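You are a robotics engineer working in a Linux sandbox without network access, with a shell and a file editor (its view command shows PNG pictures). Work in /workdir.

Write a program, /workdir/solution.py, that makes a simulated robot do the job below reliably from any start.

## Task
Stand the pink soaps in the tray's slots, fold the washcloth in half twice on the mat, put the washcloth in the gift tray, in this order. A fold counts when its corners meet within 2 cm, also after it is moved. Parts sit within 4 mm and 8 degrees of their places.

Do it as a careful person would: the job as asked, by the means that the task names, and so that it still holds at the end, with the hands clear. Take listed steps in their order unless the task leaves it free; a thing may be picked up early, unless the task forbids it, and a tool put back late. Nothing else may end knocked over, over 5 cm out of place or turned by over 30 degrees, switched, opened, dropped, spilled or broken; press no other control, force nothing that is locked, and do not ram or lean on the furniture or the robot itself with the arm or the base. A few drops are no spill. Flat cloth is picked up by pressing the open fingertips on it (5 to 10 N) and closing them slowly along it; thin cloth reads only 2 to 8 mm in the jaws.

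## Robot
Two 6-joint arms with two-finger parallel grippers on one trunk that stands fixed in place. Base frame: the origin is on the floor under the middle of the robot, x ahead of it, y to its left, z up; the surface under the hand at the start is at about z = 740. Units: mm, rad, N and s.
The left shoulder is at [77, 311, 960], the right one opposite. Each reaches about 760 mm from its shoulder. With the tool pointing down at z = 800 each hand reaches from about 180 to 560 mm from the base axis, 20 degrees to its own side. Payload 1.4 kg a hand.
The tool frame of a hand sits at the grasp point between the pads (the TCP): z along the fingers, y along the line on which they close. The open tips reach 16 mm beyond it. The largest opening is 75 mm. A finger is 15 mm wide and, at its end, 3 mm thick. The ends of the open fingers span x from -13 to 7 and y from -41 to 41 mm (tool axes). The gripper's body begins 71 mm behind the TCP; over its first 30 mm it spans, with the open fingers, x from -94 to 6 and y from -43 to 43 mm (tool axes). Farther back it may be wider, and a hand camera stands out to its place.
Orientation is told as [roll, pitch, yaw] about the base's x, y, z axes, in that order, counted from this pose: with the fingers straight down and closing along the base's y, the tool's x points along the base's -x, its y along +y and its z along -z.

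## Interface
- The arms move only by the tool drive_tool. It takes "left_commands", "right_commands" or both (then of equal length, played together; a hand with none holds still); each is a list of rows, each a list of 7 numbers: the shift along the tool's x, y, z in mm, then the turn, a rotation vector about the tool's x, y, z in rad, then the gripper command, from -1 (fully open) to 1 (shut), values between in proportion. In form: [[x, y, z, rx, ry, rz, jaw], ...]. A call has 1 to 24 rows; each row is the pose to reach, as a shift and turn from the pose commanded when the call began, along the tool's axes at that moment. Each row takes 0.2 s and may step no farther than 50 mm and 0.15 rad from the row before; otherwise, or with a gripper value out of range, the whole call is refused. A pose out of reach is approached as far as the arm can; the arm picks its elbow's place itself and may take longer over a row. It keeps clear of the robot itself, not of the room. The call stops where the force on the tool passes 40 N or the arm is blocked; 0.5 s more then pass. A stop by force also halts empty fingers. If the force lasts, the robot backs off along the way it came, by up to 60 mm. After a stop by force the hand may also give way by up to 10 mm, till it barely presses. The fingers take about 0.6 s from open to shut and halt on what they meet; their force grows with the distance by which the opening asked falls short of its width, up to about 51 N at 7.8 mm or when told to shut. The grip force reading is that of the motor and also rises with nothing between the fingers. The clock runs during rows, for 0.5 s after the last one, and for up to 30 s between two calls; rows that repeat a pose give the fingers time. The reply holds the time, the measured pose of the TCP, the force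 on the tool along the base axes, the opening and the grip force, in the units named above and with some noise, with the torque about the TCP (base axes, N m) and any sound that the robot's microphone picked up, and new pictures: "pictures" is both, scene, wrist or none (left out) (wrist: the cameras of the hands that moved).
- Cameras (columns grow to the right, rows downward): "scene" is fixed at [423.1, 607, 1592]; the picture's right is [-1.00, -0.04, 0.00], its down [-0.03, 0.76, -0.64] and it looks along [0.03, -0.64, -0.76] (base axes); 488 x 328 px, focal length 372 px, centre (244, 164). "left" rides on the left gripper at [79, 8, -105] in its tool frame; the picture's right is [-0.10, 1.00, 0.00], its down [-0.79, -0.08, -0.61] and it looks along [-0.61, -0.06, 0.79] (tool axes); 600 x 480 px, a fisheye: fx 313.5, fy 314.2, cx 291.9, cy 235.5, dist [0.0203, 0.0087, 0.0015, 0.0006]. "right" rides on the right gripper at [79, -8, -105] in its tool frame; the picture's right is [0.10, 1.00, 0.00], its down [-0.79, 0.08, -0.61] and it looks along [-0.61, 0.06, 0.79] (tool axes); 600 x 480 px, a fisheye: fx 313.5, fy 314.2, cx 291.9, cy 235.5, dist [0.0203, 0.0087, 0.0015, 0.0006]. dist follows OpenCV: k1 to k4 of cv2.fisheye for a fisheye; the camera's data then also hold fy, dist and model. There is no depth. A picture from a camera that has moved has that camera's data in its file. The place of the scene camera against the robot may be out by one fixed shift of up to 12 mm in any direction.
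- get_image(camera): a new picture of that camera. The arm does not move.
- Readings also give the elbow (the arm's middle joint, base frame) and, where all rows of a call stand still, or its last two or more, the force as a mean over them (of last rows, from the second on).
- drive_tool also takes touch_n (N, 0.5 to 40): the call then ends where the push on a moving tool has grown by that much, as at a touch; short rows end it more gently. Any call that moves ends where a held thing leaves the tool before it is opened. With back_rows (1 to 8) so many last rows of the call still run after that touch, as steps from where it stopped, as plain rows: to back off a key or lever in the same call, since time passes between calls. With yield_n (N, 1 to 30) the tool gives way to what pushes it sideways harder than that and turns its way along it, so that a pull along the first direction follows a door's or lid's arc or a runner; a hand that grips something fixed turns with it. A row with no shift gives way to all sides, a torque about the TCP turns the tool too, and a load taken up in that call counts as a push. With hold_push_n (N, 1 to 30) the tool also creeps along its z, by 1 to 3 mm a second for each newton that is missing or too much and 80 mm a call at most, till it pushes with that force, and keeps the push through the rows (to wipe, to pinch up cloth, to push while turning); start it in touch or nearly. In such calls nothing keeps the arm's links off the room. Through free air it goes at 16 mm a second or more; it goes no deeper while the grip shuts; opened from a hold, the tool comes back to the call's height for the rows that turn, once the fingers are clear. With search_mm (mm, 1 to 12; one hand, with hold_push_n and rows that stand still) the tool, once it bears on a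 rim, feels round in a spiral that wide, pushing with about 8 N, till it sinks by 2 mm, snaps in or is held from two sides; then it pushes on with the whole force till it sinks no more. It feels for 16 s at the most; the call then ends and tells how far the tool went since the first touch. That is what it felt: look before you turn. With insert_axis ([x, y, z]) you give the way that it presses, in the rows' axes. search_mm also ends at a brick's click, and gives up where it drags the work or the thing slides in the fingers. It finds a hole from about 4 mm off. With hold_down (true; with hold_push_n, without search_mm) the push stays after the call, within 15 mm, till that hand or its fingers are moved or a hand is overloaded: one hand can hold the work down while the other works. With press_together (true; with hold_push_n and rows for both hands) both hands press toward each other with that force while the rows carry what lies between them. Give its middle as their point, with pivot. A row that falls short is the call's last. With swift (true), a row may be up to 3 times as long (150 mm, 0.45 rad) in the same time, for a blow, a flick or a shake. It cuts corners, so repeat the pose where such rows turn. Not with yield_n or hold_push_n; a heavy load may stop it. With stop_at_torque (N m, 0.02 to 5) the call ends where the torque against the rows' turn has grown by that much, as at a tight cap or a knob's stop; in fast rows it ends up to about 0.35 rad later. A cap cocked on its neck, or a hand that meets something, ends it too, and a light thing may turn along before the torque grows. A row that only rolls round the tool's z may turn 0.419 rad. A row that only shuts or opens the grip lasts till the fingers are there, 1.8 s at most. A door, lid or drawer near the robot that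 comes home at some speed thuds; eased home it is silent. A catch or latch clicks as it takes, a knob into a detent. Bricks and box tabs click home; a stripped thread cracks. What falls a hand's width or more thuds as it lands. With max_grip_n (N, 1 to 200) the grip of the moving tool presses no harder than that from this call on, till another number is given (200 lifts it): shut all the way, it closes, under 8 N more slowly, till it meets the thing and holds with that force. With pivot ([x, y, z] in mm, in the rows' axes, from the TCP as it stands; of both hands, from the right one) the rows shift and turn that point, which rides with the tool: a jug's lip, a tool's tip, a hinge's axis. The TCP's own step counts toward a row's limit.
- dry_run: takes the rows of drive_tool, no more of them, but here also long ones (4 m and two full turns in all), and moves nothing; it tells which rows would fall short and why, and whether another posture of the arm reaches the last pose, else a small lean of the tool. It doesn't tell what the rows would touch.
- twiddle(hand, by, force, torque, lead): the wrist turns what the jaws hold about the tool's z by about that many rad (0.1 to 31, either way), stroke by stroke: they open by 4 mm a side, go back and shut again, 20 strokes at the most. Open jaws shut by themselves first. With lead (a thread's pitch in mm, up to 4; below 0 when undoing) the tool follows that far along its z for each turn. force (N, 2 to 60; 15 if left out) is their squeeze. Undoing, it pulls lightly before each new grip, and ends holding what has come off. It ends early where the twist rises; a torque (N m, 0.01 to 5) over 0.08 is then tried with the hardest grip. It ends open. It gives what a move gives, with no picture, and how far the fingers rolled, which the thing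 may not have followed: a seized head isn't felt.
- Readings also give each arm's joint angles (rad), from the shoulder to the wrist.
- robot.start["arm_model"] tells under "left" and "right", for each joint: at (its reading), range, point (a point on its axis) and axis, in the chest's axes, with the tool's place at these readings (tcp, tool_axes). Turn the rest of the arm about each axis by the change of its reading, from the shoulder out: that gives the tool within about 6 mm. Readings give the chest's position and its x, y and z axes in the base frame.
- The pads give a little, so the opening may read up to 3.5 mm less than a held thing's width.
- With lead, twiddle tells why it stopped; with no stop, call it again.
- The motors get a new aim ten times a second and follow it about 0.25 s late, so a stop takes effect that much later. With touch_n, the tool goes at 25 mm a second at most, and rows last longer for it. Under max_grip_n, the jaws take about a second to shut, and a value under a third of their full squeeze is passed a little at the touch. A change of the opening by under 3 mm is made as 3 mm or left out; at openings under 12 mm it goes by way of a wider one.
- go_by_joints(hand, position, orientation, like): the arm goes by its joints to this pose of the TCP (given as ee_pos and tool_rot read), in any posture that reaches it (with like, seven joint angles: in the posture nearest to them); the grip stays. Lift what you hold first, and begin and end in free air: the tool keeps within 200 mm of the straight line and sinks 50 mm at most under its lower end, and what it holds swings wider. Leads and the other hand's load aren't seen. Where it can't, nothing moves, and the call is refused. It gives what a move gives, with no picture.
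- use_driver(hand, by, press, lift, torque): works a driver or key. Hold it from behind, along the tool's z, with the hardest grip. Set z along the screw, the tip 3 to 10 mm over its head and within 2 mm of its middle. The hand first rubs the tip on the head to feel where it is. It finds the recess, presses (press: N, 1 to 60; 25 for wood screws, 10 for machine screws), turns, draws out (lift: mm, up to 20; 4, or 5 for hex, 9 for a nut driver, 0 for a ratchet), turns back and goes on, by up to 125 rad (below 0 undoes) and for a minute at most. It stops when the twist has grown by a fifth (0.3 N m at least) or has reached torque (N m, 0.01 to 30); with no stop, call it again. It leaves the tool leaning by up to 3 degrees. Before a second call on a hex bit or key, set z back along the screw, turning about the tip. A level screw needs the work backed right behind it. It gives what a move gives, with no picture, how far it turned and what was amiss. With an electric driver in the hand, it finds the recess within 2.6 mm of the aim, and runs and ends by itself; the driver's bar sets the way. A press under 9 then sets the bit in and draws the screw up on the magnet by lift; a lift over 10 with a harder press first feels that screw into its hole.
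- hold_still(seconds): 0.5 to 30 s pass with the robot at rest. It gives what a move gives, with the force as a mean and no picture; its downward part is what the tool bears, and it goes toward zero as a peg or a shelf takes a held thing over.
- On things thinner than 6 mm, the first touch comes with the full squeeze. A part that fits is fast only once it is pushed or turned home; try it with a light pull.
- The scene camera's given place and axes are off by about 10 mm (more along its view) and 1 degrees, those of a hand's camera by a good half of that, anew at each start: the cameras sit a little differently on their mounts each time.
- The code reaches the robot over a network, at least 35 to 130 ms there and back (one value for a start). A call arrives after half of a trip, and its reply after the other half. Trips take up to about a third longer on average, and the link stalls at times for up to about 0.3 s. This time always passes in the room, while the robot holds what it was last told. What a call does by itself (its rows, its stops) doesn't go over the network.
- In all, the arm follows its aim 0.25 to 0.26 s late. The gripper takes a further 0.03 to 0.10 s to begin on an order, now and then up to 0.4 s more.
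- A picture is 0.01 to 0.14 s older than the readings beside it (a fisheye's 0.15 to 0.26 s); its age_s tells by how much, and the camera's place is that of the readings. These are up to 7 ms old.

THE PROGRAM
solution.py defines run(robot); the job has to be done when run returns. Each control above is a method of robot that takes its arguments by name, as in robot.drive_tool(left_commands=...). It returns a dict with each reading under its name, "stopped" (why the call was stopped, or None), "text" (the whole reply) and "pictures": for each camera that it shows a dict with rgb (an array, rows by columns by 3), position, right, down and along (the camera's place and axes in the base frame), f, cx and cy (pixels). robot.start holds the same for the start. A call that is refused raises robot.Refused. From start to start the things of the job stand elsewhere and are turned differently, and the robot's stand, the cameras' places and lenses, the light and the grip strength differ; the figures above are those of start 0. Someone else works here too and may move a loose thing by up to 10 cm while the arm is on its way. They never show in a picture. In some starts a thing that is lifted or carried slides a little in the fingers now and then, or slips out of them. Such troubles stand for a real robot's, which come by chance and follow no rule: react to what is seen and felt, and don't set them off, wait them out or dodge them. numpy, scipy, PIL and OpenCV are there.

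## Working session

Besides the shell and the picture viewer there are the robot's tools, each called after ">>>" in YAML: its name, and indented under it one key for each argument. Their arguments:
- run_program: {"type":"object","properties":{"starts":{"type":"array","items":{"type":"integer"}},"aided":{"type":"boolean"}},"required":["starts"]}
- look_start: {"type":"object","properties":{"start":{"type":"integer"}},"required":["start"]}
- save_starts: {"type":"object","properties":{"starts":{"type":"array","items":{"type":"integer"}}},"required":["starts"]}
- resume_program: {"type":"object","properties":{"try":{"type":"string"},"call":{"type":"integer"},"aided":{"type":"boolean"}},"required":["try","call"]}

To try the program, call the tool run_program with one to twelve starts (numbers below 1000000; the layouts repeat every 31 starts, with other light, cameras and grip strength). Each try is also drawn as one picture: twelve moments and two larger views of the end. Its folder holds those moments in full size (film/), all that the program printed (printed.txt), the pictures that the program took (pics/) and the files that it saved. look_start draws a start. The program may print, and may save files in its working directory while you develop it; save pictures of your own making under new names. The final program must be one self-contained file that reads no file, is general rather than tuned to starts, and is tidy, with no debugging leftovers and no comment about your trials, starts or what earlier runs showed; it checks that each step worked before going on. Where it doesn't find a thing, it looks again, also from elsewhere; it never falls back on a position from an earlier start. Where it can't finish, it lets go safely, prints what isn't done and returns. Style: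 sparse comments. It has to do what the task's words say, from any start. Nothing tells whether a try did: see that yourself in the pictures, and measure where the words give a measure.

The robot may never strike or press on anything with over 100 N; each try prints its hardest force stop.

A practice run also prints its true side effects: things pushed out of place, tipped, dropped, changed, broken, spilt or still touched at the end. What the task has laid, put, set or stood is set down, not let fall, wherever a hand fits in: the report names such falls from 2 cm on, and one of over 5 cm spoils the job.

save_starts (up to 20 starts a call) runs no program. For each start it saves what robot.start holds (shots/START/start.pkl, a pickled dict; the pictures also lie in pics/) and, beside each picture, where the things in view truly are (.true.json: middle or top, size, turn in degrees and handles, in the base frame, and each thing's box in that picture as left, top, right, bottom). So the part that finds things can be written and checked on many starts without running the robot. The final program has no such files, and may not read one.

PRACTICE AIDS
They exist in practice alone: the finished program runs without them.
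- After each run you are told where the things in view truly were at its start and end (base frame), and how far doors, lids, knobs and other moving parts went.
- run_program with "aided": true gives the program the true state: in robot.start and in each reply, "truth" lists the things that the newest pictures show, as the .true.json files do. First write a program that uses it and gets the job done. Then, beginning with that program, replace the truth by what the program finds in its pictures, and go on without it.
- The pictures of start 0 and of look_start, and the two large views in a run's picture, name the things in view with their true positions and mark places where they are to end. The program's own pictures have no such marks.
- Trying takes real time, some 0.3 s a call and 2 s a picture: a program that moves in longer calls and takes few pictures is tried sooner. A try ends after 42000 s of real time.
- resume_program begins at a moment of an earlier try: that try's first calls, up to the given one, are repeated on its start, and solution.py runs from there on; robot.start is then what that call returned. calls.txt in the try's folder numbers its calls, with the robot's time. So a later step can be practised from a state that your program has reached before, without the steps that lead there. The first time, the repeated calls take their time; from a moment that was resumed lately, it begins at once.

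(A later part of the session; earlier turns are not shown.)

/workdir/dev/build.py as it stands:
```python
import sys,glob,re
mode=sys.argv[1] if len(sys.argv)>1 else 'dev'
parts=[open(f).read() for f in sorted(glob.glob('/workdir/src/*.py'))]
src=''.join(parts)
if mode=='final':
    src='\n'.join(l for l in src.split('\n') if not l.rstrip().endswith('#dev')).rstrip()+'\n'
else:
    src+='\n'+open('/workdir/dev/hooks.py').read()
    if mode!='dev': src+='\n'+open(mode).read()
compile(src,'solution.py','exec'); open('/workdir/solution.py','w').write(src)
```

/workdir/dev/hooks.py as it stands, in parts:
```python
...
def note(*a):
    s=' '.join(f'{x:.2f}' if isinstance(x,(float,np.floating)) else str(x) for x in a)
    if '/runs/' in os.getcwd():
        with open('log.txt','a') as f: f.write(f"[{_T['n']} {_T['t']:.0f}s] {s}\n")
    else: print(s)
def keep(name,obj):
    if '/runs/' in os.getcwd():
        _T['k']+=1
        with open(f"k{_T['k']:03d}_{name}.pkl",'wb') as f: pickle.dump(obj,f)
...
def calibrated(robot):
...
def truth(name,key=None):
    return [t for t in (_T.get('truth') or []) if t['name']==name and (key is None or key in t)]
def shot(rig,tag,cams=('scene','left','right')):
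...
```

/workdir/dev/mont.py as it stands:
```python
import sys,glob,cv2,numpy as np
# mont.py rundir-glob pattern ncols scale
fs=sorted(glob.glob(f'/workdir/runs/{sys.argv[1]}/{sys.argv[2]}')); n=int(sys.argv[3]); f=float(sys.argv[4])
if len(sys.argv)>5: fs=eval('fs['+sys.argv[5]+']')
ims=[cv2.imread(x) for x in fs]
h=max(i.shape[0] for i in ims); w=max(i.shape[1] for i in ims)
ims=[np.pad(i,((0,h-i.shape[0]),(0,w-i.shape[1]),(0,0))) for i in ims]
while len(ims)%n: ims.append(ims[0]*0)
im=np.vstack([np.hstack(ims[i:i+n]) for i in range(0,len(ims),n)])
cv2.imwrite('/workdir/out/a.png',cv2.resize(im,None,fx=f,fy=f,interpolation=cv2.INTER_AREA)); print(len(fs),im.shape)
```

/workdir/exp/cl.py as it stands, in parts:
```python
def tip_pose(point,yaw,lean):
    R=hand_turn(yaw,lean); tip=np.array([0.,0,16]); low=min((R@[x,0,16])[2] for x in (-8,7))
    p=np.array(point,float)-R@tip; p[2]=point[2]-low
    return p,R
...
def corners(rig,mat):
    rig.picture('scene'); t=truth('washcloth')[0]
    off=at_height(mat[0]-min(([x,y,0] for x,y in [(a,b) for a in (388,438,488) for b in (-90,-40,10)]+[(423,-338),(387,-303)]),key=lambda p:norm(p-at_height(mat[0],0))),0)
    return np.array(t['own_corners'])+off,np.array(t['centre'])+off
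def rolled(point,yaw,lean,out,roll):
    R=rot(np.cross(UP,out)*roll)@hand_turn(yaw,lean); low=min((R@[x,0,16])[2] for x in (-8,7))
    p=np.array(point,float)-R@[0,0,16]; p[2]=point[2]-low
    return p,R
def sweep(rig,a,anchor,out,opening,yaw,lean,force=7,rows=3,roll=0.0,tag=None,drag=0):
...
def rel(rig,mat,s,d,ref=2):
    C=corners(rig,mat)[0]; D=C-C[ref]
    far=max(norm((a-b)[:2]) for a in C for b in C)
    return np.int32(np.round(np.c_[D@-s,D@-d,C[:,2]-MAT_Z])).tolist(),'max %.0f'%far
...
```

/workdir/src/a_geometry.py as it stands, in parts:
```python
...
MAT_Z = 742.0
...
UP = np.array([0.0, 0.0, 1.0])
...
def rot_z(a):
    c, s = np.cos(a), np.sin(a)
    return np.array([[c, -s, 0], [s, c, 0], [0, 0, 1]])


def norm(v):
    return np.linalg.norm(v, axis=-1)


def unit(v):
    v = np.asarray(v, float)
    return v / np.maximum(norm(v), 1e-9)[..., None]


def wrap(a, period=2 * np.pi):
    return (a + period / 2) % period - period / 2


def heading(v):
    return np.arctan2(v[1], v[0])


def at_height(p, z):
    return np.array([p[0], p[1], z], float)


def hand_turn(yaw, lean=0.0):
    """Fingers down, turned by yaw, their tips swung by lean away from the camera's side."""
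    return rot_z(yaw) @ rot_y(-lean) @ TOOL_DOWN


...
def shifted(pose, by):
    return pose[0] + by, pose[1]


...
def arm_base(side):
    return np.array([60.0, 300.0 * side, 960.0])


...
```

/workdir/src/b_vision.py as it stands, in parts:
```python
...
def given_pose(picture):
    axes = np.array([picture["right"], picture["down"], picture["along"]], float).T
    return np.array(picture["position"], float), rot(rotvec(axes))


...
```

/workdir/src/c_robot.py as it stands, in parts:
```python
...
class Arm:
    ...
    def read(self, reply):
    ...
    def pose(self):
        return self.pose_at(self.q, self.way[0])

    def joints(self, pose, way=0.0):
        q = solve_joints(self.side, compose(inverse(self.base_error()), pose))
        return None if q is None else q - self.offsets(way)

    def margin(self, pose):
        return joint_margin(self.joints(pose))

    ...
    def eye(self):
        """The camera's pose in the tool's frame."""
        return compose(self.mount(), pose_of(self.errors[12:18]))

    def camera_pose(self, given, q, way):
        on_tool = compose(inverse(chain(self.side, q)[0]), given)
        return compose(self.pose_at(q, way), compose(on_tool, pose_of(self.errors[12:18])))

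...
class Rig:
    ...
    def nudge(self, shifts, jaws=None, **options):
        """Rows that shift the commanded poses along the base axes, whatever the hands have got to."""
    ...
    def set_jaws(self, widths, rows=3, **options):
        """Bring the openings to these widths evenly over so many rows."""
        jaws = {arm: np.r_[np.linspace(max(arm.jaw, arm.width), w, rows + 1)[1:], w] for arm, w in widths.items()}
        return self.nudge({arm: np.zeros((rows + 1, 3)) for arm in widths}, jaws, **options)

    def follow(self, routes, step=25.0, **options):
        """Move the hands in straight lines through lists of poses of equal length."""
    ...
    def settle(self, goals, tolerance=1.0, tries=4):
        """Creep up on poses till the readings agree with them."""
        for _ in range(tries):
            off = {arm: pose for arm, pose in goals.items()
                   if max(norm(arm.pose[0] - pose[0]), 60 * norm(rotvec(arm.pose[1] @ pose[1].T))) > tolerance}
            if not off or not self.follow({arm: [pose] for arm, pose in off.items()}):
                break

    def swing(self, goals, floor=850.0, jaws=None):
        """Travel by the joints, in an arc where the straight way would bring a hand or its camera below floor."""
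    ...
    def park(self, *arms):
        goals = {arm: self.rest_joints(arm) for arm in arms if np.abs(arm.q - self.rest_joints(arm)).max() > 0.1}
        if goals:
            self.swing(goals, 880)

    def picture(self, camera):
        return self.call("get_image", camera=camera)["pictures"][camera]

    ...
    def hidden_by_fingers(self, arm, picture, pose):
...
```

>>> resume_program:
  try: "018_start0"
  call: 103
  aided: true

```text
start 0: the program ran to its end; ended at 117 s after 22 calls; force stops 0; side effects: none; picture: runs/021_start0/film.png
truly, at the start (base frame, mm): gift tray middle [533.0, -296.0, 756.0], turned -12.0 degrees; guest soap middle [344.0, 283.0, 767.0], turned -115.0 degrees; guest soap middle [536.0, 206.0, 767.0], turned -7.0 degrees; guest soap middle [369.0, 190.0, 767.0], turned -35.0 degrees; guest soap middle [522.0, 152.0, 767.0], turned 161.0 degrees; washcloth middle [441.0, -27.0, 760.0], its own corners [[454.0, -25.0, 745.0], [529.0, -109.0, 745.0], [321.0, -20.0, 745.0], [446.0, 112.0, 746.0]], 40% lying open; mat top [488.0, -40.0, 742.0], turned -90.0 degrees; gift tray top [500.0, -289.0, 746.0], turned -12.0 degrees; brown mailer right front ear middle [369.0, 433.0, 741.0], turned to -0.0 degrees (shut 90.0, open 0.0); brown mailer front wall middle [368.0, 540.0, 741.0], turned to 0.0 degrees (shut 90.0, open 0.0); brown mailer right outer wall middle [447.0, 424.0, 741.0], turned to -0.0 degrees (shut 90.0, open 0.0); brown mailer right wall top middle [447.0, 393.0, 741.0], turned to -0.0 degrees (shut 90.0, open 0.0); brown mailer middle [447.0, 540.0, 741.0], turned -90.0 degrees; brown mailer right inner wall middle [447.0, 363.0, 741.0], turned to -0.0 degrees (shut 90.0, open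 0.0); brown mailer left front ear middle [369.0, 647.0, 741.0], turned to -0.0 degrees (shut 90.0, open 0.0); banded soap bar middle [448.0, 270.0, 755.0], turned -4.0 degrees
truly, at the end (base frame, mm): gift tray middle [533.0, -296.0, 756.0], turned -12.0 degrees; guest soap middle [344.0, 283.0, 767.0], turned -115.0 degrees; guest soap middle [536.0, 206.0, 767.0], turned -7.0 degrees; guest soap middle [367.0, 188.0, 767.0], turned -38.0 degrees; guest soap middle [522.0, 152.0, 767.0], turned 161.0 degrees; washcloth middle [394.0, -46.0, 755.0], its own corners [[421.0, -124.0, 761.0], [462.0, -131.0, 752.0], [450.0, -129.0, 745.0], [424.0, -102.0, 768.0]], 30% lying open; mat top [488.0, -40.0, 742.0], turned -90.0 degrees; gift tray top [500.0, -289.0, 746.0], turned -12.0 degrees; banded soap bar middle [448.0, 270.0, 755.0], turned -4.0 degrees
truly, parts that move: brown mailer right front ear turns from 90 (shut) to 0 (open) degrees: -0 at the start, -0 to -0 on the way, -0 at the end; brown mailer front wall turns from 90 (shut) to 0 (open) degrees: 0 at the start, 0 to 0 on the way, 0 at the end; brown mailer right outer wall turns from 90 (shut) to 0 (open) degrees: -0 at the start, -0 to -0 on the way, -0 at the end; brown mailer right wall top turns from 90 (shut) to 0 (open) degrees: -0 at the start, -0 to -0 on the way, -0 at the end; brown mailer right inner wall turns from 90 (shut) to 0 (open) degrees: -0 at the start, -0 to -0 on the way, -0 at the end; brown mailer left front ear turns from 90 (shut) to 0 (open) degrees: -0 at the start, -0 to -0 on the way, -0 at the end; brown mailer right lid wing turns from 90 (shut) to 0 (open) degrees: 0 at the start, 0 to 0 on the way, 0 at the end; brown mailer back wall turns from 90 (shut) to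 0 (open) degrees: -0 at the start, -0 to -0 on the way, -0 at the end
```

```bash
cd /workdir && cat runs/021*/log.txt; python3 dev/mont.py '021*' 'd*.jpg' 2 0.8
```

```text
[9 106s] grip 7.10 29.10
[13 112s] [217  26   0] ('l', [380, -76, 777], 6.5, [-3, 7, 1]) ('r', [250, -260, 880], 45.1, [1, 0, 0]) [[435, -69, 781], [462, -131, 751], [450, -129, 745], [423, -59, 780]] 0.29 810.00
[14 112s] ([[-58, -22, 39], [1, 12, 9], [0, 0, 3], [-66, -35, 38]], 'max 82')
[17 114s] open ('l', [381, -76, 777], 29.4, [1, -3, -1]) ('r', [250, -260, 880], 45.1, [1, 0, 1]) [[424, -114, 782], [462, -131, 751], [450, -129, 745], [425, -96, 777]] 0.30 786.00
[18 114s] ([[-12, -28, 40], [1, 12, 9], [0, 0, 3], [-30, -29, 35]], 'max 51')
[21 117s] up ('l', [387, -99, 874], 29.4, [3, -7, 0]) ('r', [250, -260, 880], 45.1, [1, -1, 1]) [[421, -124, 761], [462, -131, 752], [450, -129, 745], [424, -102, 768]] 0.30 780.00
[22 117s] ([[-2, -29, 19], [1, 12, 10], [0, 0, 3], [-24, -29, 26]], 'max 48')
[22 117s] no view 0.30 0.00
3 (960, 1920, 3)
```

View /workdir/out/a.png

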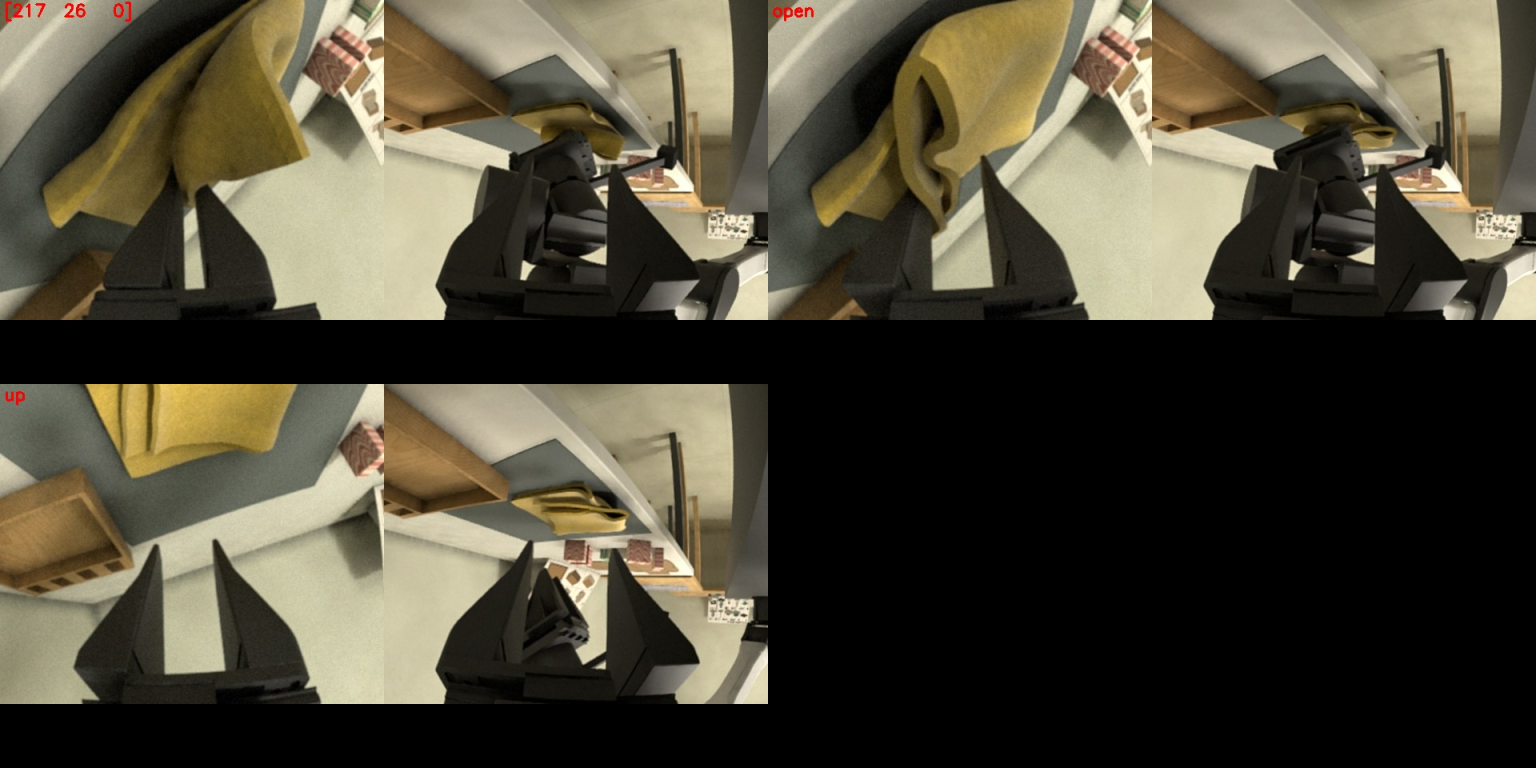

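```bash
cd /workdir && cat >> exp/cl.py <<'EOF'
def adjust(rig,mat,a,P,yaw,lean,move,top,s,d,opening=32,force=3,lift=12,tag='adj'):
    p=tip_pose(at_height(P,top),yaw,lean)
    rig.swing({a:a.joints(shifted(p,[0,0,60]))},850,{a:opening})
    rig.follow({a:[shifted(p,[0,0,14])]}); rig.settle({a:shifted(p,[0,0,14])},2,1)
    rig.follow({a:[shifted(p,[0,0,-force/0.45])]}); note('pressed',a.pose[0]-p[0],rel(rig,mat,s,d))
    r=rig.nudge({a:np.zeros((4,3))},{a:[opening/2+5,10,0,0]})
    if r['stopped']: r=rig.nudge({a:np.zeros((2,3))},{a:[0,0]})
    note('closed',a.width,r[a.name+'_gripper_force'],a.pose[0]-p[0],rel(rig,mat,s,d))
    p0=at_height(a.pose[0],p[0][2]),p[1]
    rig.follow({a:[shifted(p0,[0,0,lift]),shifted(p0,move+[0,0,lift]),shifted(p0,move+[0,0,2])]},10); note('moved',a.width,a.pose[0]-p0[0],rel(rig,mat,s,d)); shot(rig,tag+'moved',(a.name,))
    rig.set_jaws({a:opening+5},1)
    rig.follow({a:[shifted(p0,move+[0,0,60])]}); note('done',rel(rig,mat,s,d)); shot(rig,tag+'done',(a.name,))
def carry(rig,mat,a,s,d,E,length,g=48,short=15,side=0,lean=0.3,roll=0.14):
    yaw=heading(-d)
    sweep(rig,a,E-g*s,s,62,yaw,lean,roll=roll,force=8,drag=0)
    r=length/2-g-4
    pts=[(length/2-4-r*np.cos(t),r*np.sin(t)) for t in np.radians([25,55,90,125,150])]+[(length-g-short,24)]
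    rig.follow({a:[rolled(E-u*s-d*side*u/length+[0,0,z],yaw,lean+0.1*u/250,s,roll) for u,z in pts]},20); note('carried',rel(rig,mat,s,d))
    rig.set_jaws({a:40},1)
    rig.follow({a:[shifted(a.pose,[0,0,90]-20*s)]}); shot(rig,'up',(a.name,)); note('folded',rel(rig,mat,s,d))
EOF
cat > exp/e12.py <<'EOF'
exec(open('/workdir/exp/cl.py').read())
def run(robot):
    rig,mat=calibrated(robot); L,R=rig.arms
    C,_=corners(rig,mat); s=unit(at_height(C[0]+C[3]-C[1]-C[2],0)); d=np.cross(UP,s); yaw=heading(-d)
    note(rel(rig,mat,s,d)); rig.park(L)
    adjust(rig,mat,R,C[1]+25*s+28*d,heading(s),0.1,-14*s+6*d,MAT_Z+10,s,d)
    rig.swing({R:R.joints((np.array([250,-260,880.]),hand_turn(0.9,0.8)))})
    C,_=corners(rig,mat)
    carry(rig,mat,L,s,d,at_height(C[3]+55*d,MAT_Z),norm(C[3]-C[2]),short=12,side=6)
    rig.park(L); C,_=corners(rig,mat); shot(rig,'side',('right',))
    adjust(rig,mat,R,C[3]+25*s+28*d,heading(s),0.1,-14*s,MAT_Z+22,s,d)
EOF
python3 dev/build.py exp/e12.py; rm out/a.png
```

```text
(no output)
```

>>> resume_program:
  try: "018_start0"
  call: 103
  aided: true

```text
start 0: the program ran to its end; ended at 154 s after 50 calls; force stops 0; side effects: none; picture: runs/022_start0/film.png
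truly, at the start (base frame, mm): gift tray middle [533.0, -296.0, 756.0], turned -12.0 degrees; guest soap middle [344.0, 283.0, 767.0], turned -115.0 degrees; guest soap middle [536.0, 206.0, 767.0], turned -7.0 degrees; guest soap middle [369.0, 190.0, 767.0], turned -35.0 degrees; guest soap middle [522.0, 152.0, 767.0], turned 161.0 degrees; washcloth middle [441.0, -27.0, 760.0], its own corners [[454.0, -25.0, 745.0], [529.0, -109.0, 745.0], [321.0, -20.0, 745.0], [446.0, 112.0, 746.0]], 40% lying open; mat top [488.0, -40.0, 742.0], turned -90.0 degrees; gift tray top [500.0, -289.0, 746.0], turned -12.0 degrees; brown mailer right front ear middle [369.0, 433.0, 741.0], turned to -0.0 degrees (shut 90.0, open 0.0); brown mailer front wall middle [368.0, 540.0, 741.0], turned to 0.0 degrees (shut 90.0, open 0.0); brown mailer right outer wall middle [447.0, 424.0, 741.0], turned to -0.0 degrees (shut 90.0, open 0.0); brown mailer right wall top middle [447.0, 393.0, 741.0], turned to -0.0 degrees (shut 90.0, open 0.0); brown mailer middle [447.0, 540.0, 741.0], turned -90.0 degrees; brown mailer right inner wall middle [447.0, 363.0, 741.0], turned to -0.0 degrees (shut 90.0, open 0.0); brown mailer left front ear middle [369.0, 647.0, 741.0], turned to -0.0 degrees (shut 90.0, open 0.0); banded soap bar middle [448.0, 270.0, 755.0], turned -4.0 degrees
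truly, at the end (base frame, mm): gift tray middle [533.0, -296.0, 756.0], turned -12.0 degrees; guest soap middle [344.0, 283.0, 767.0], turned -115.0 degrees; guest soap middle [536.0, 206.0, 767.0], turned -7.0 degrees; guest soap middle [369.0, 190.0, 767.0], turned -35.0 degrees; guest soap middle [522.0, 152.0, 767.0], turned 161.0 degrees; washcloth middle [403.0, -53.0, 755.0], its own corners [[470.0, -108.0, 758.0], [453.0, -151.0, 748.0], [451.0, -130.0, 745.0], [450.0, -115.0, 766.0]], 28% lying open; mat top [488.0, -40.0, 742.0], turned -90.0 degrees; gift tray top [500.0, -289.0, 746.0], turned -12.0 degrees; brown mailer right inner wall middle [447.0, 363.0, 741.0], turned to -0.0 degrees (shut 90.0, open 0.0); banded soap bar middle [448.0, 270.0, 755.0], turned -4.0 degrees
truly, parts that move: brown mailer right front ear turns from 90 (shut) to 0 (open) degrees: -0 at the start, -0 to -0 on the way, -0 at the end; brown mailer front wall turns from 90 (shut) to 0 (open) degrees: 0 at the start, 0 to 0 on the way, 0 at the end; brown mailer right outer wall turns from 90 (shut) to 0 (open) degrees: -0 at the start, -0 to -0 on the way, -0 at the end; brown mailer right wall top turns from 90 (shut) to 0 (open) degrees: -0 at the start, -0 to -0 on the way, -0 at the end; brown mailer right inner wall turns from 90 (shut) to 0 (open) degrees: -0 at the start, -0 to -0 on the way, -0 at the end; brown mailer left front ear turns from 90 (shut) to 0 (open) degrees: -0 at the start, -0 to -0 on the way, -0 at the end; brown mailer right lid wing turns from 90 (shut) to 0 (open) degrees: 0 at the start, 0 to 0 on the way, 0 at the end; brown mailer back wall turns from 90 (shut) to 0 (open) degrees: -0 at the start, -0 to -0 on the way, -0 at the end
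```

```bash
cd /workdir && grep -v "('l'" runs/022*/log.txt; python3 dev/mont.py '022*' 'd*.jpg' 3 0.9
```

```text
[5 0s] ([[-274, 9, 7], [3, 11, 9], [0, 0, 3], [-275, 2, 2]], 'max 278')
[11 108s] pressed [ 1.04 -0.11 -4.22] ([[-274, 9, 7], [3, 11, 7], [0, 0, 2], [-275, 2, 2]], 'max 278')
[13 110s] closed 3.60 51.20 [ 0.58 -0.49 -4.52] ([[-272, 12, 8], [1, 1, 9], [0, 0, 3], [-275, 3, 3]], 'max 276')
[15 112s] moved 3.60 [ -8.71 -14.95  -1.12] ([[-253, 22, 4], [17, -8, 5], [0, 0, 3], [-276, 1, 7]], 'max 293')
[19 114s] done ([[-253, 22, 4], [19, 4, 6], [0, 0, 3], [-276, 1, 7]], 'max 295')
[27 126s] grip 6.50 29.60
[30 130s] carried ([[-43, 17, 44], [20, 3, 6], [0, 0, 3], [-95, -16, 28]], 'max 116')
[34 138s] folded ([[-26, 18, 16], [20, 4, 6], [0, 0, 3], [-19, -6, 24]], 'max 48')
[41 148s] pressed [ 0.94  1.16 -5.14] ([[-26, 17, 17], [20, 4, 6], [0, 0, 3], [-19, -6, 21]], 'max 48')
[43 150s] closed 3.80 37.00 [ 1.06  0.71 -7.19] ([[-25, 14, 19], [20, 4, 6], [0, 0, 3], [-22, -18, 19]], 'max 47')
[45 152s] moved 3.80 [ -2.28 -14.32   2.6 ] ([[-24, 16, 16], [21, 4, 6], [0, 0, 3], [-7, -20, 18]], 'max 46')
[49 154s] done ([[-24, 16, 16], [21, 4, 6], [0, 0, 3], [-15, -3, 24]], 'max 46')
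6 (960, 1440, 3)
```

View /workdir/out/a.png

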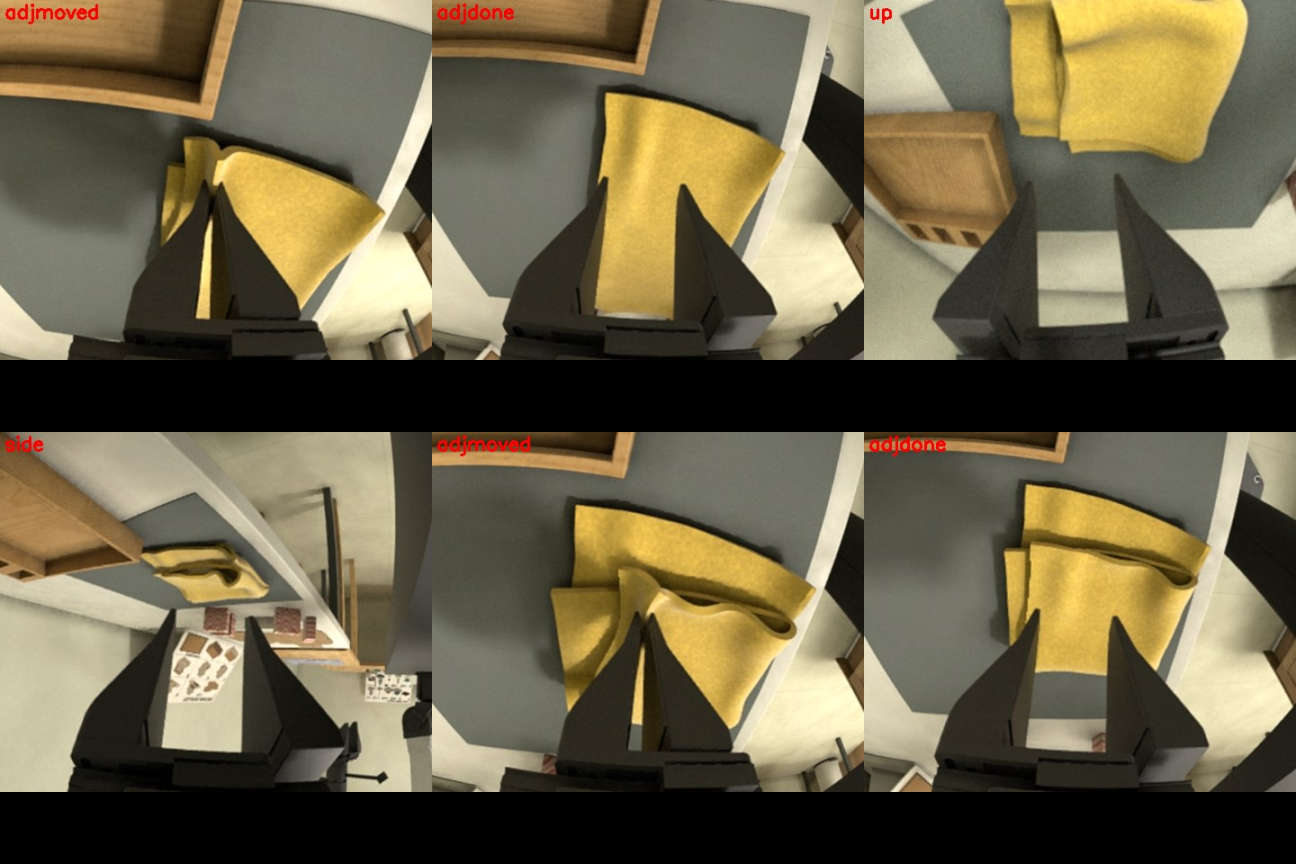

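```bash
cd /workdir
ls runs/022_start0/pics | head -30; python3 - <<'EOF'
import cv2,glob,numpy as np
fs=sorted(glob.glob('/workdir/runs/022_start0/pics/*right.png')); im=cv2.imread(fs[-1]); print(fs[-1],im.shape)
c=im[50:300,200:520]; c=cv2.resize(c,None,fx=3,fy=3,interpolation=cv2.INTER_CUBIC)
g=np.log(im[50:300,200:520].astype(np.float32).mean(2)+2); h=cv2.GaussianBlur(g,(0,0),0.8)-cv2.GaussianBlur(g,(0,0),4)
h=cv2.resize(np.clip(128+h*3000,0,255).astype(np.uint8),None,fx=3,fy=3,interpolation=cv2.INTER_CUBIC)
cv2.imwrite('/workdir/out/a.png',np.hstack([c,np.dstack([h]*3)]))
EOF
```

```text
122_scene.json
122_scene.png
123_scene.json
123_scene.png
124_left.json
124_left.png
125_right.json
125_right.png
126_scene.json
126_scene.png
127_scene.json
127_scene.png
134_scene.json
134_scene.png
136_scene.json
136_scene.png
138_scene.json
138_scene.png
139_right.json
139_right.png
142_scene.json
142_scene.png
143_right.json
143_right.png
145_scene.json
145_scene.png
154_scene.json
154_scene.png
158_left.json
158_left.png
/workdir/runs/022_start0/pics/175_right.png (480, 600, 3)
```

View /workdir/out/a.png

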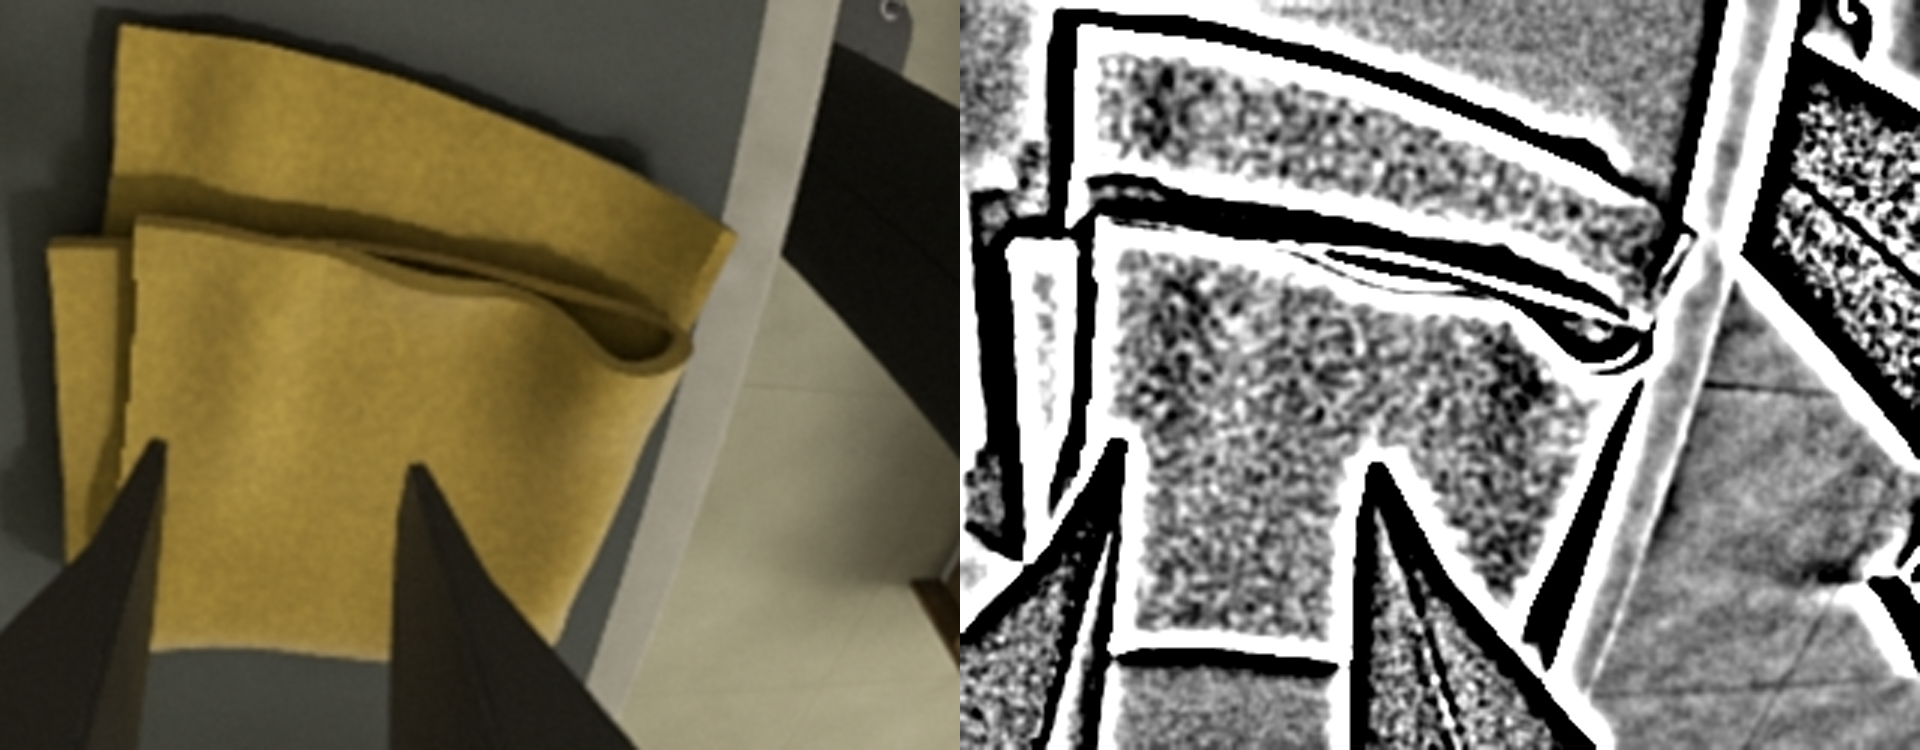

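```bash
cd /workdir && cat >> exp/cl.py <<'EOF'
def capture(rig,mat,a,target,tag,dist=190):
    out=[]; yaw=heading(target-arm_base(a.side))
    for lean in np.arange(-0.2,0.7,0.1):
        R=hand_turn(yaw,lean); base=target-R@unit([-0.28,0,0.96])*dist-R@a.eye()[0]
        poses=[(base+rot_z(yaw)@[x,y,0],R) for x,y in ((0,0),(0,50),(35,0),(0,-50),(-45,0))]
        if min(a.margin(p) for p in poses)>0.05: break
    for p in poses:
        rig.swing({a:a.joints(p)},800,{a:75}); pic=rig.picture(a.name)
        pose=a.camera_pose(given_pose(pic),a.q,a.way[0]); out.append((pic,pose,a.white,rig.hidden_by_fingers(a,pic,pose)))
    keep('views_'+tag,(out,corners(rig,mat)[0],target))
def transfer(rig,mat,a,E,out,goal,turn,g=58,opening=75,roll=0.2,force=10,lean=0.1,lean2=0.3,side=1):
    yaw=heading(side*np.cross(UP,out)); s=-out; d=np.cross(UP,s)
    sweep(rig,a,E-g*out,out,opening,yaw,lean,roll=roll,force=force,tag='tr'); note('gripped',rel(rig,mat,s,d))
    P=E-(g-8)*out; out2=rot_z(turn)@out; Q=goal+out2*(70-(g-8))
    rig.follow({a:[rolled(P+[0,0,50]-out*10,yaw,lean,out,roll),rolled(P+[0,0,150]-out*30,yaw,lean,out,roll)]},20); shot(rig,'lifted'); note(a.width,rel(rig,mat,s,d))
    rig.follow({a:[rolled(Q+[0,0,140]-out2*75,yaw+turn,lean2,out2,roll)]},20); shot(rig,'over')
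    rig.follow({a:[rolled(Q+[0,0,z]-out2*u,yaw+turn,lean2,out2,roll) for u,z in ((65,100),(35,60),(0,25),(0,8))]},15); shot(rig,'laid')
    s=-out2; d=np.cross(UP,s); note(a.width,rel(rig,mat,s,d))
    rig.set_jaws({a:50},2); note('open',rel(rig,mat,s,d))
    rig.follow({a:[shifted(a.pose,[0,0,100])]}); shot(rig,'done'); note('done',rel(rig,mat,s,d))
    return s,d
EOF
cat > exp/e13.py <<'EOF'
exec(open('/workdir/exp/cl.py').read())
def run(robot):
    rig,mat=calibrated(robot); L,R=rig.arms
    C,_=corners(rig,mat); s=unit(at_height(C[0]+C[3]-C[1]-C[2],0)); d=np.cross(UP,s); yaw=heading(-d)
    note(rel(rig,mat,s,d)); rig.park(L)
    adjust(rig,mat,R,C[1]+25*s+28*d,heading(s),0.1,-5*s+12*d,MAT_Z+10,s,d)
    capture(rig,mat,R,C[2]+20*s+20*d,'half_r'); rig.park(R)
    capture(rig,mat,L,C[3]-20*s+20*d,'half_l')
    C,_=corners(rig,mat)
    carry(rig,mat,L,s,d,at_height(C[3]+55*d,MAT_Z),norm(C[3]-C[2]),short=12,side=0)
    rig.park(L); C,_=corners(rig,mat); capture(rig,mat,R,C[2]+20*s+20*d+[0,0,15],'quarter')
    miss=at_height(C[2]-C[3],0)
    if miss@-s>3:
        adjust(rig,mat,R,C[3]+25*s+28*d,heading(s),0.1,miss-10*s,MAT_Z+22,s,d)
        capture(rig,mat,R,C[2]+20*s+20*d+[0,0,15],'quarter2')
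    off=C[2]-truth('washcloth')[0]['own_corners'][2]
    s,d=transfer(rig,mat,R,at_height(C[2]+55*d-6*s,MAT_Z),-s,at_height(off+[500,-289,0],745),wrap(np.radians(-12-90)-heading(-s)))
    C,_=corners(rig,mat); capture(rig,mat,R,C[2]+20*s+20*d+[0,0,15],'tray')
EOF
python3 dev/build.py exp/e13.py; rm out/a.png
```

```text
(no output)
```

>>> resume_program:
  try: "018_start0"
  call: 103
  aided: true

```text
start 0: the program ran to its end; ended at 220 s after 140 calls; force stops 0; side effects: none; picture: runs/023_start0/film.png
truly, at the start (base frame, mm): gift tray middle [533.0, -296.0, 756.0], turned -12.0 degrees; guest soap middle [344.0, 283.0, 767.0], turned -115.0 degrees; guest soap middle [536.0, 206.0, 767.0], turned -7.0 degrees; guest soap middle [369.0, 190.0, 767.0], turned -35.0 degrees; guest soap middle [522.0, 152.0, 767.0], turned 161.0 degrees; washcloth middle [441.0, -27.0, 760.0], its own corners [[454.0, -25.0, 745.0], [529.0, -109.0, 745.0], [321.0, -20.0, 745.0], [446.0, 112.0, 746.0]], 40% lying open; mat top [488.0, -40.0, 742.0], turned -90.0 degrees; gift tray top [500.0, -289.0, 746.0], turned -12.0 degrees; brown mailer right front ear middle [369.0, 433.0, 741.0], turned to -0.0 degrees (shut 90.0, open 0.0); brown mailer front wall middle [368.0, 540.0, 741.0], turned to 0.0 degrees (shut 90.0, open 0.0); brown mailer right outer wall middle [447.0, 424.0, 741.0], turned to -0.0 degrees (shut 90.0, open 0.0); brown mailer right wall top middle [447.0, 393.0, 741.0], turned to -0.0 degrees (shut 90.0, open 0.0); brown mailer middle [447.0, 540.0, 741.0], turned -90.0 degrees; brown mailer right inner wall middle [447.0, 363.0, 741.0], turned to -0.0 degrees (shut 90.0, open 0.0); brown mailer left front ear middle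 [369.0, 647.0, 741.0], turned to -0.0 degrees (shut 90.0, open 0.0); banded soap bar middle [448.0, 270.0, 755.0], turned -4.0 degrees
truly, at the end (base frame, mm): gift tray middle [533.0, -296.0, 756.0], turned -12.0 degrees; guest soap middle [344.0, 283.0, 767.0], turned -115.0 degrees; guest soap middle [536.0, 206.0, 767.0], turned -7.0 degrees; guest soap middle [369.0, 190.0, 767.0], turned -35.0 degrees; guest soap middle [522.0, 152.0, 767.0], turned 161.0 degrees; washcloth middle [499.0, -277.0, 759.0], its own corners [[529.0, -365.0, 755.0], [537.0, -366.0, 749.0], [538.0, -344.0, 748.0], [539.0, -350.0, 763.0]], 27% lying open; mat top [488.0, -40.0, 742.0], turned -90.0 degrees; gift tray top [500.0, -289.0, 746.0], turned -12.0 degrees; brown mailer right front ear middle [369.0, 433.0, 741.0], turned to -0.0 degrees (shut 90.0, open 0.0); brown mailer front wall middle [368.0, 540.0, 741.0], turned to 0.0 degrees (shut 90.0, open 0.0); brown mailer right wall top middle [447.0, 393.0, 741.0], turned to -0.0 degrees (shut 90.0, open 0.0); brown mailer right inner wall middle [447.0, 363.0, 741.0], turned to -0.0 degrees (shut 90.0, open 0.0); brown mailer right outer wall middle [447.0, 424.0, 741.0], turned to -0.0 degrees (shut 90.0, open 0.0); banded soap bar middle [448.0, 270.0, 755.0], turned -4.0 degrees; brown mailer middle [447.0, 540.0, 741.0], turned -90.0 degrees; brown mailer right back ear middle [525.0, 433.0, 741.0], turned to 0.0 degrees (shut 90.0, open 0.0)
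truly, parts that move: brown mailer right front ear turns from 90 (shut) to 0 (open) degrees: -0 at the start, -0 to -0 on the way, -0 at the end; brown mailer front wall turns from 90 (shut) to 0 (open) degrees: 0 at the start, 0 to 0 on the way, 0 at the end; brown mailer right outer wall turns from 90 (shut) to 0 (open) degrees: -0 at the start, -0 to -0 on the way, -0 at the end; brown mailer right wall top turns from 90 (shut) to 0 (open) degrees: -0 at the start, -0 to -0 on the way, -0 at the end; brown mailer right inner wall turns from 90 (shut) to 0 (open) degrees: -0 at the start, -0 to -0 on the way, -0 at the end; brown mailer left front ear turns from 90 (shut) to 0 (open) degrees: -0 at the start, -0 to -0 on the way, -0 at the end; brown mailer right lid wing turns from 90 (shut) to 0 (open) degrees: 0 at the start, 0 to 0 on the way, 0 at the end; brown mailer back wall turns from 90 (shut) to 0 (open) degrees: -0 at the start, -0 to -0 on the way, -0 at the end
```

```bash
cd /workdir && grep -v "('l'" runs/023*/log.txt; python3 dev/mont.py '023*' 'd*.jpg' 2 0.62 '2:'
```

```text
[5 0s] ([[-274, 9, 7], [3, 11, 9], [0, 0, 3], [-275, 2, 2]], 'max 278')
[10 108s] pressed [ 0.5   1.36 -5.92] ([[-274, 9, 7], [3, 11, 7], [0, 0, 2], [-275, 2, 2]], 'max 278')
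[12 110s] closed 3.60 51.50 [ 1.77  0.93 -5.37] ([[-273, 12, 8], [-1, 5, 10], [0, 0, 3], [-275, 5, 3]], 'max 275')
[14 111s] moved 3.60 [-12.66  -3.71   0.19] ([[-264, 17, 6], [9, -13, 8], [0, 0, 8], [-276, 2, 4]], 'max 285')
[18 114s] done ([[-264, 17, 6], [10, -18, 8], [0, 0, 8], [-276, 2, 4]], 'max 287')
[48 143s] grip 8.20 40.70
[51 148s] carried ([[-67, 5, 42], [5, -19, 8], [0, 0, 7], [-100, -49, 42]], 'max 111')
[55 155s] folded ([[-4, 0, 23], [5, -18, 7], [0, 0, 7], [-26, 0, 24]], 'max 36')
[73 174s] pressed [ 1.63  1.53 -1.15] ([[-4, -1, 19], [5, -18, 7], [0, 0, 7], [-26, 1, 19]], 'max 36')
[75 176s] closed 7.10 44.50 [ 0.74  1.42 -3.57] ([[-9, -4, 19], [4, -17, 8], [0, 0, 8], [-31, -6, 20]], 'max 36')
[77 178s] moved 7.10 [ -3.79 -34.83   2.49] ([[29, -8, 22], [38, -22, 3], [0, 0, 7], [6, -8, 19]], 'max 44')
[81 181s] done ([[32, -8, 10], [38, -23, 3], [0, 0, 5], [9, -2, 16]], 'max 44')
[102 197s] grip 14.70 23.00
[107 198s] gripped ([[6, -3, 12], [15, -6, 3], [0, 0, 3], [-6, 9, 32]], 'max 26')
[112 200s] 12.20 ([[8, -3, 142], [12, -2, 128], [0, 0, 134], [3, 4, 168]], 'max 12')
[121 207s] 12.00 ([[8, -4, 25], [12, 0, 11], [0, 0, 17], [4, -2, 52]], 'max 12')
[123 209s] open ([[16, 1, 14], [20, 1, 6], [0, 0, 6], [1, 3, 27]], 'max 20')
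[128 211s] done ([[22, -4, 13], [22, 4, 7], [0, 0, 6], [6, 2, 21]], 'max 23')
9 (2400, 2954, 3)
```

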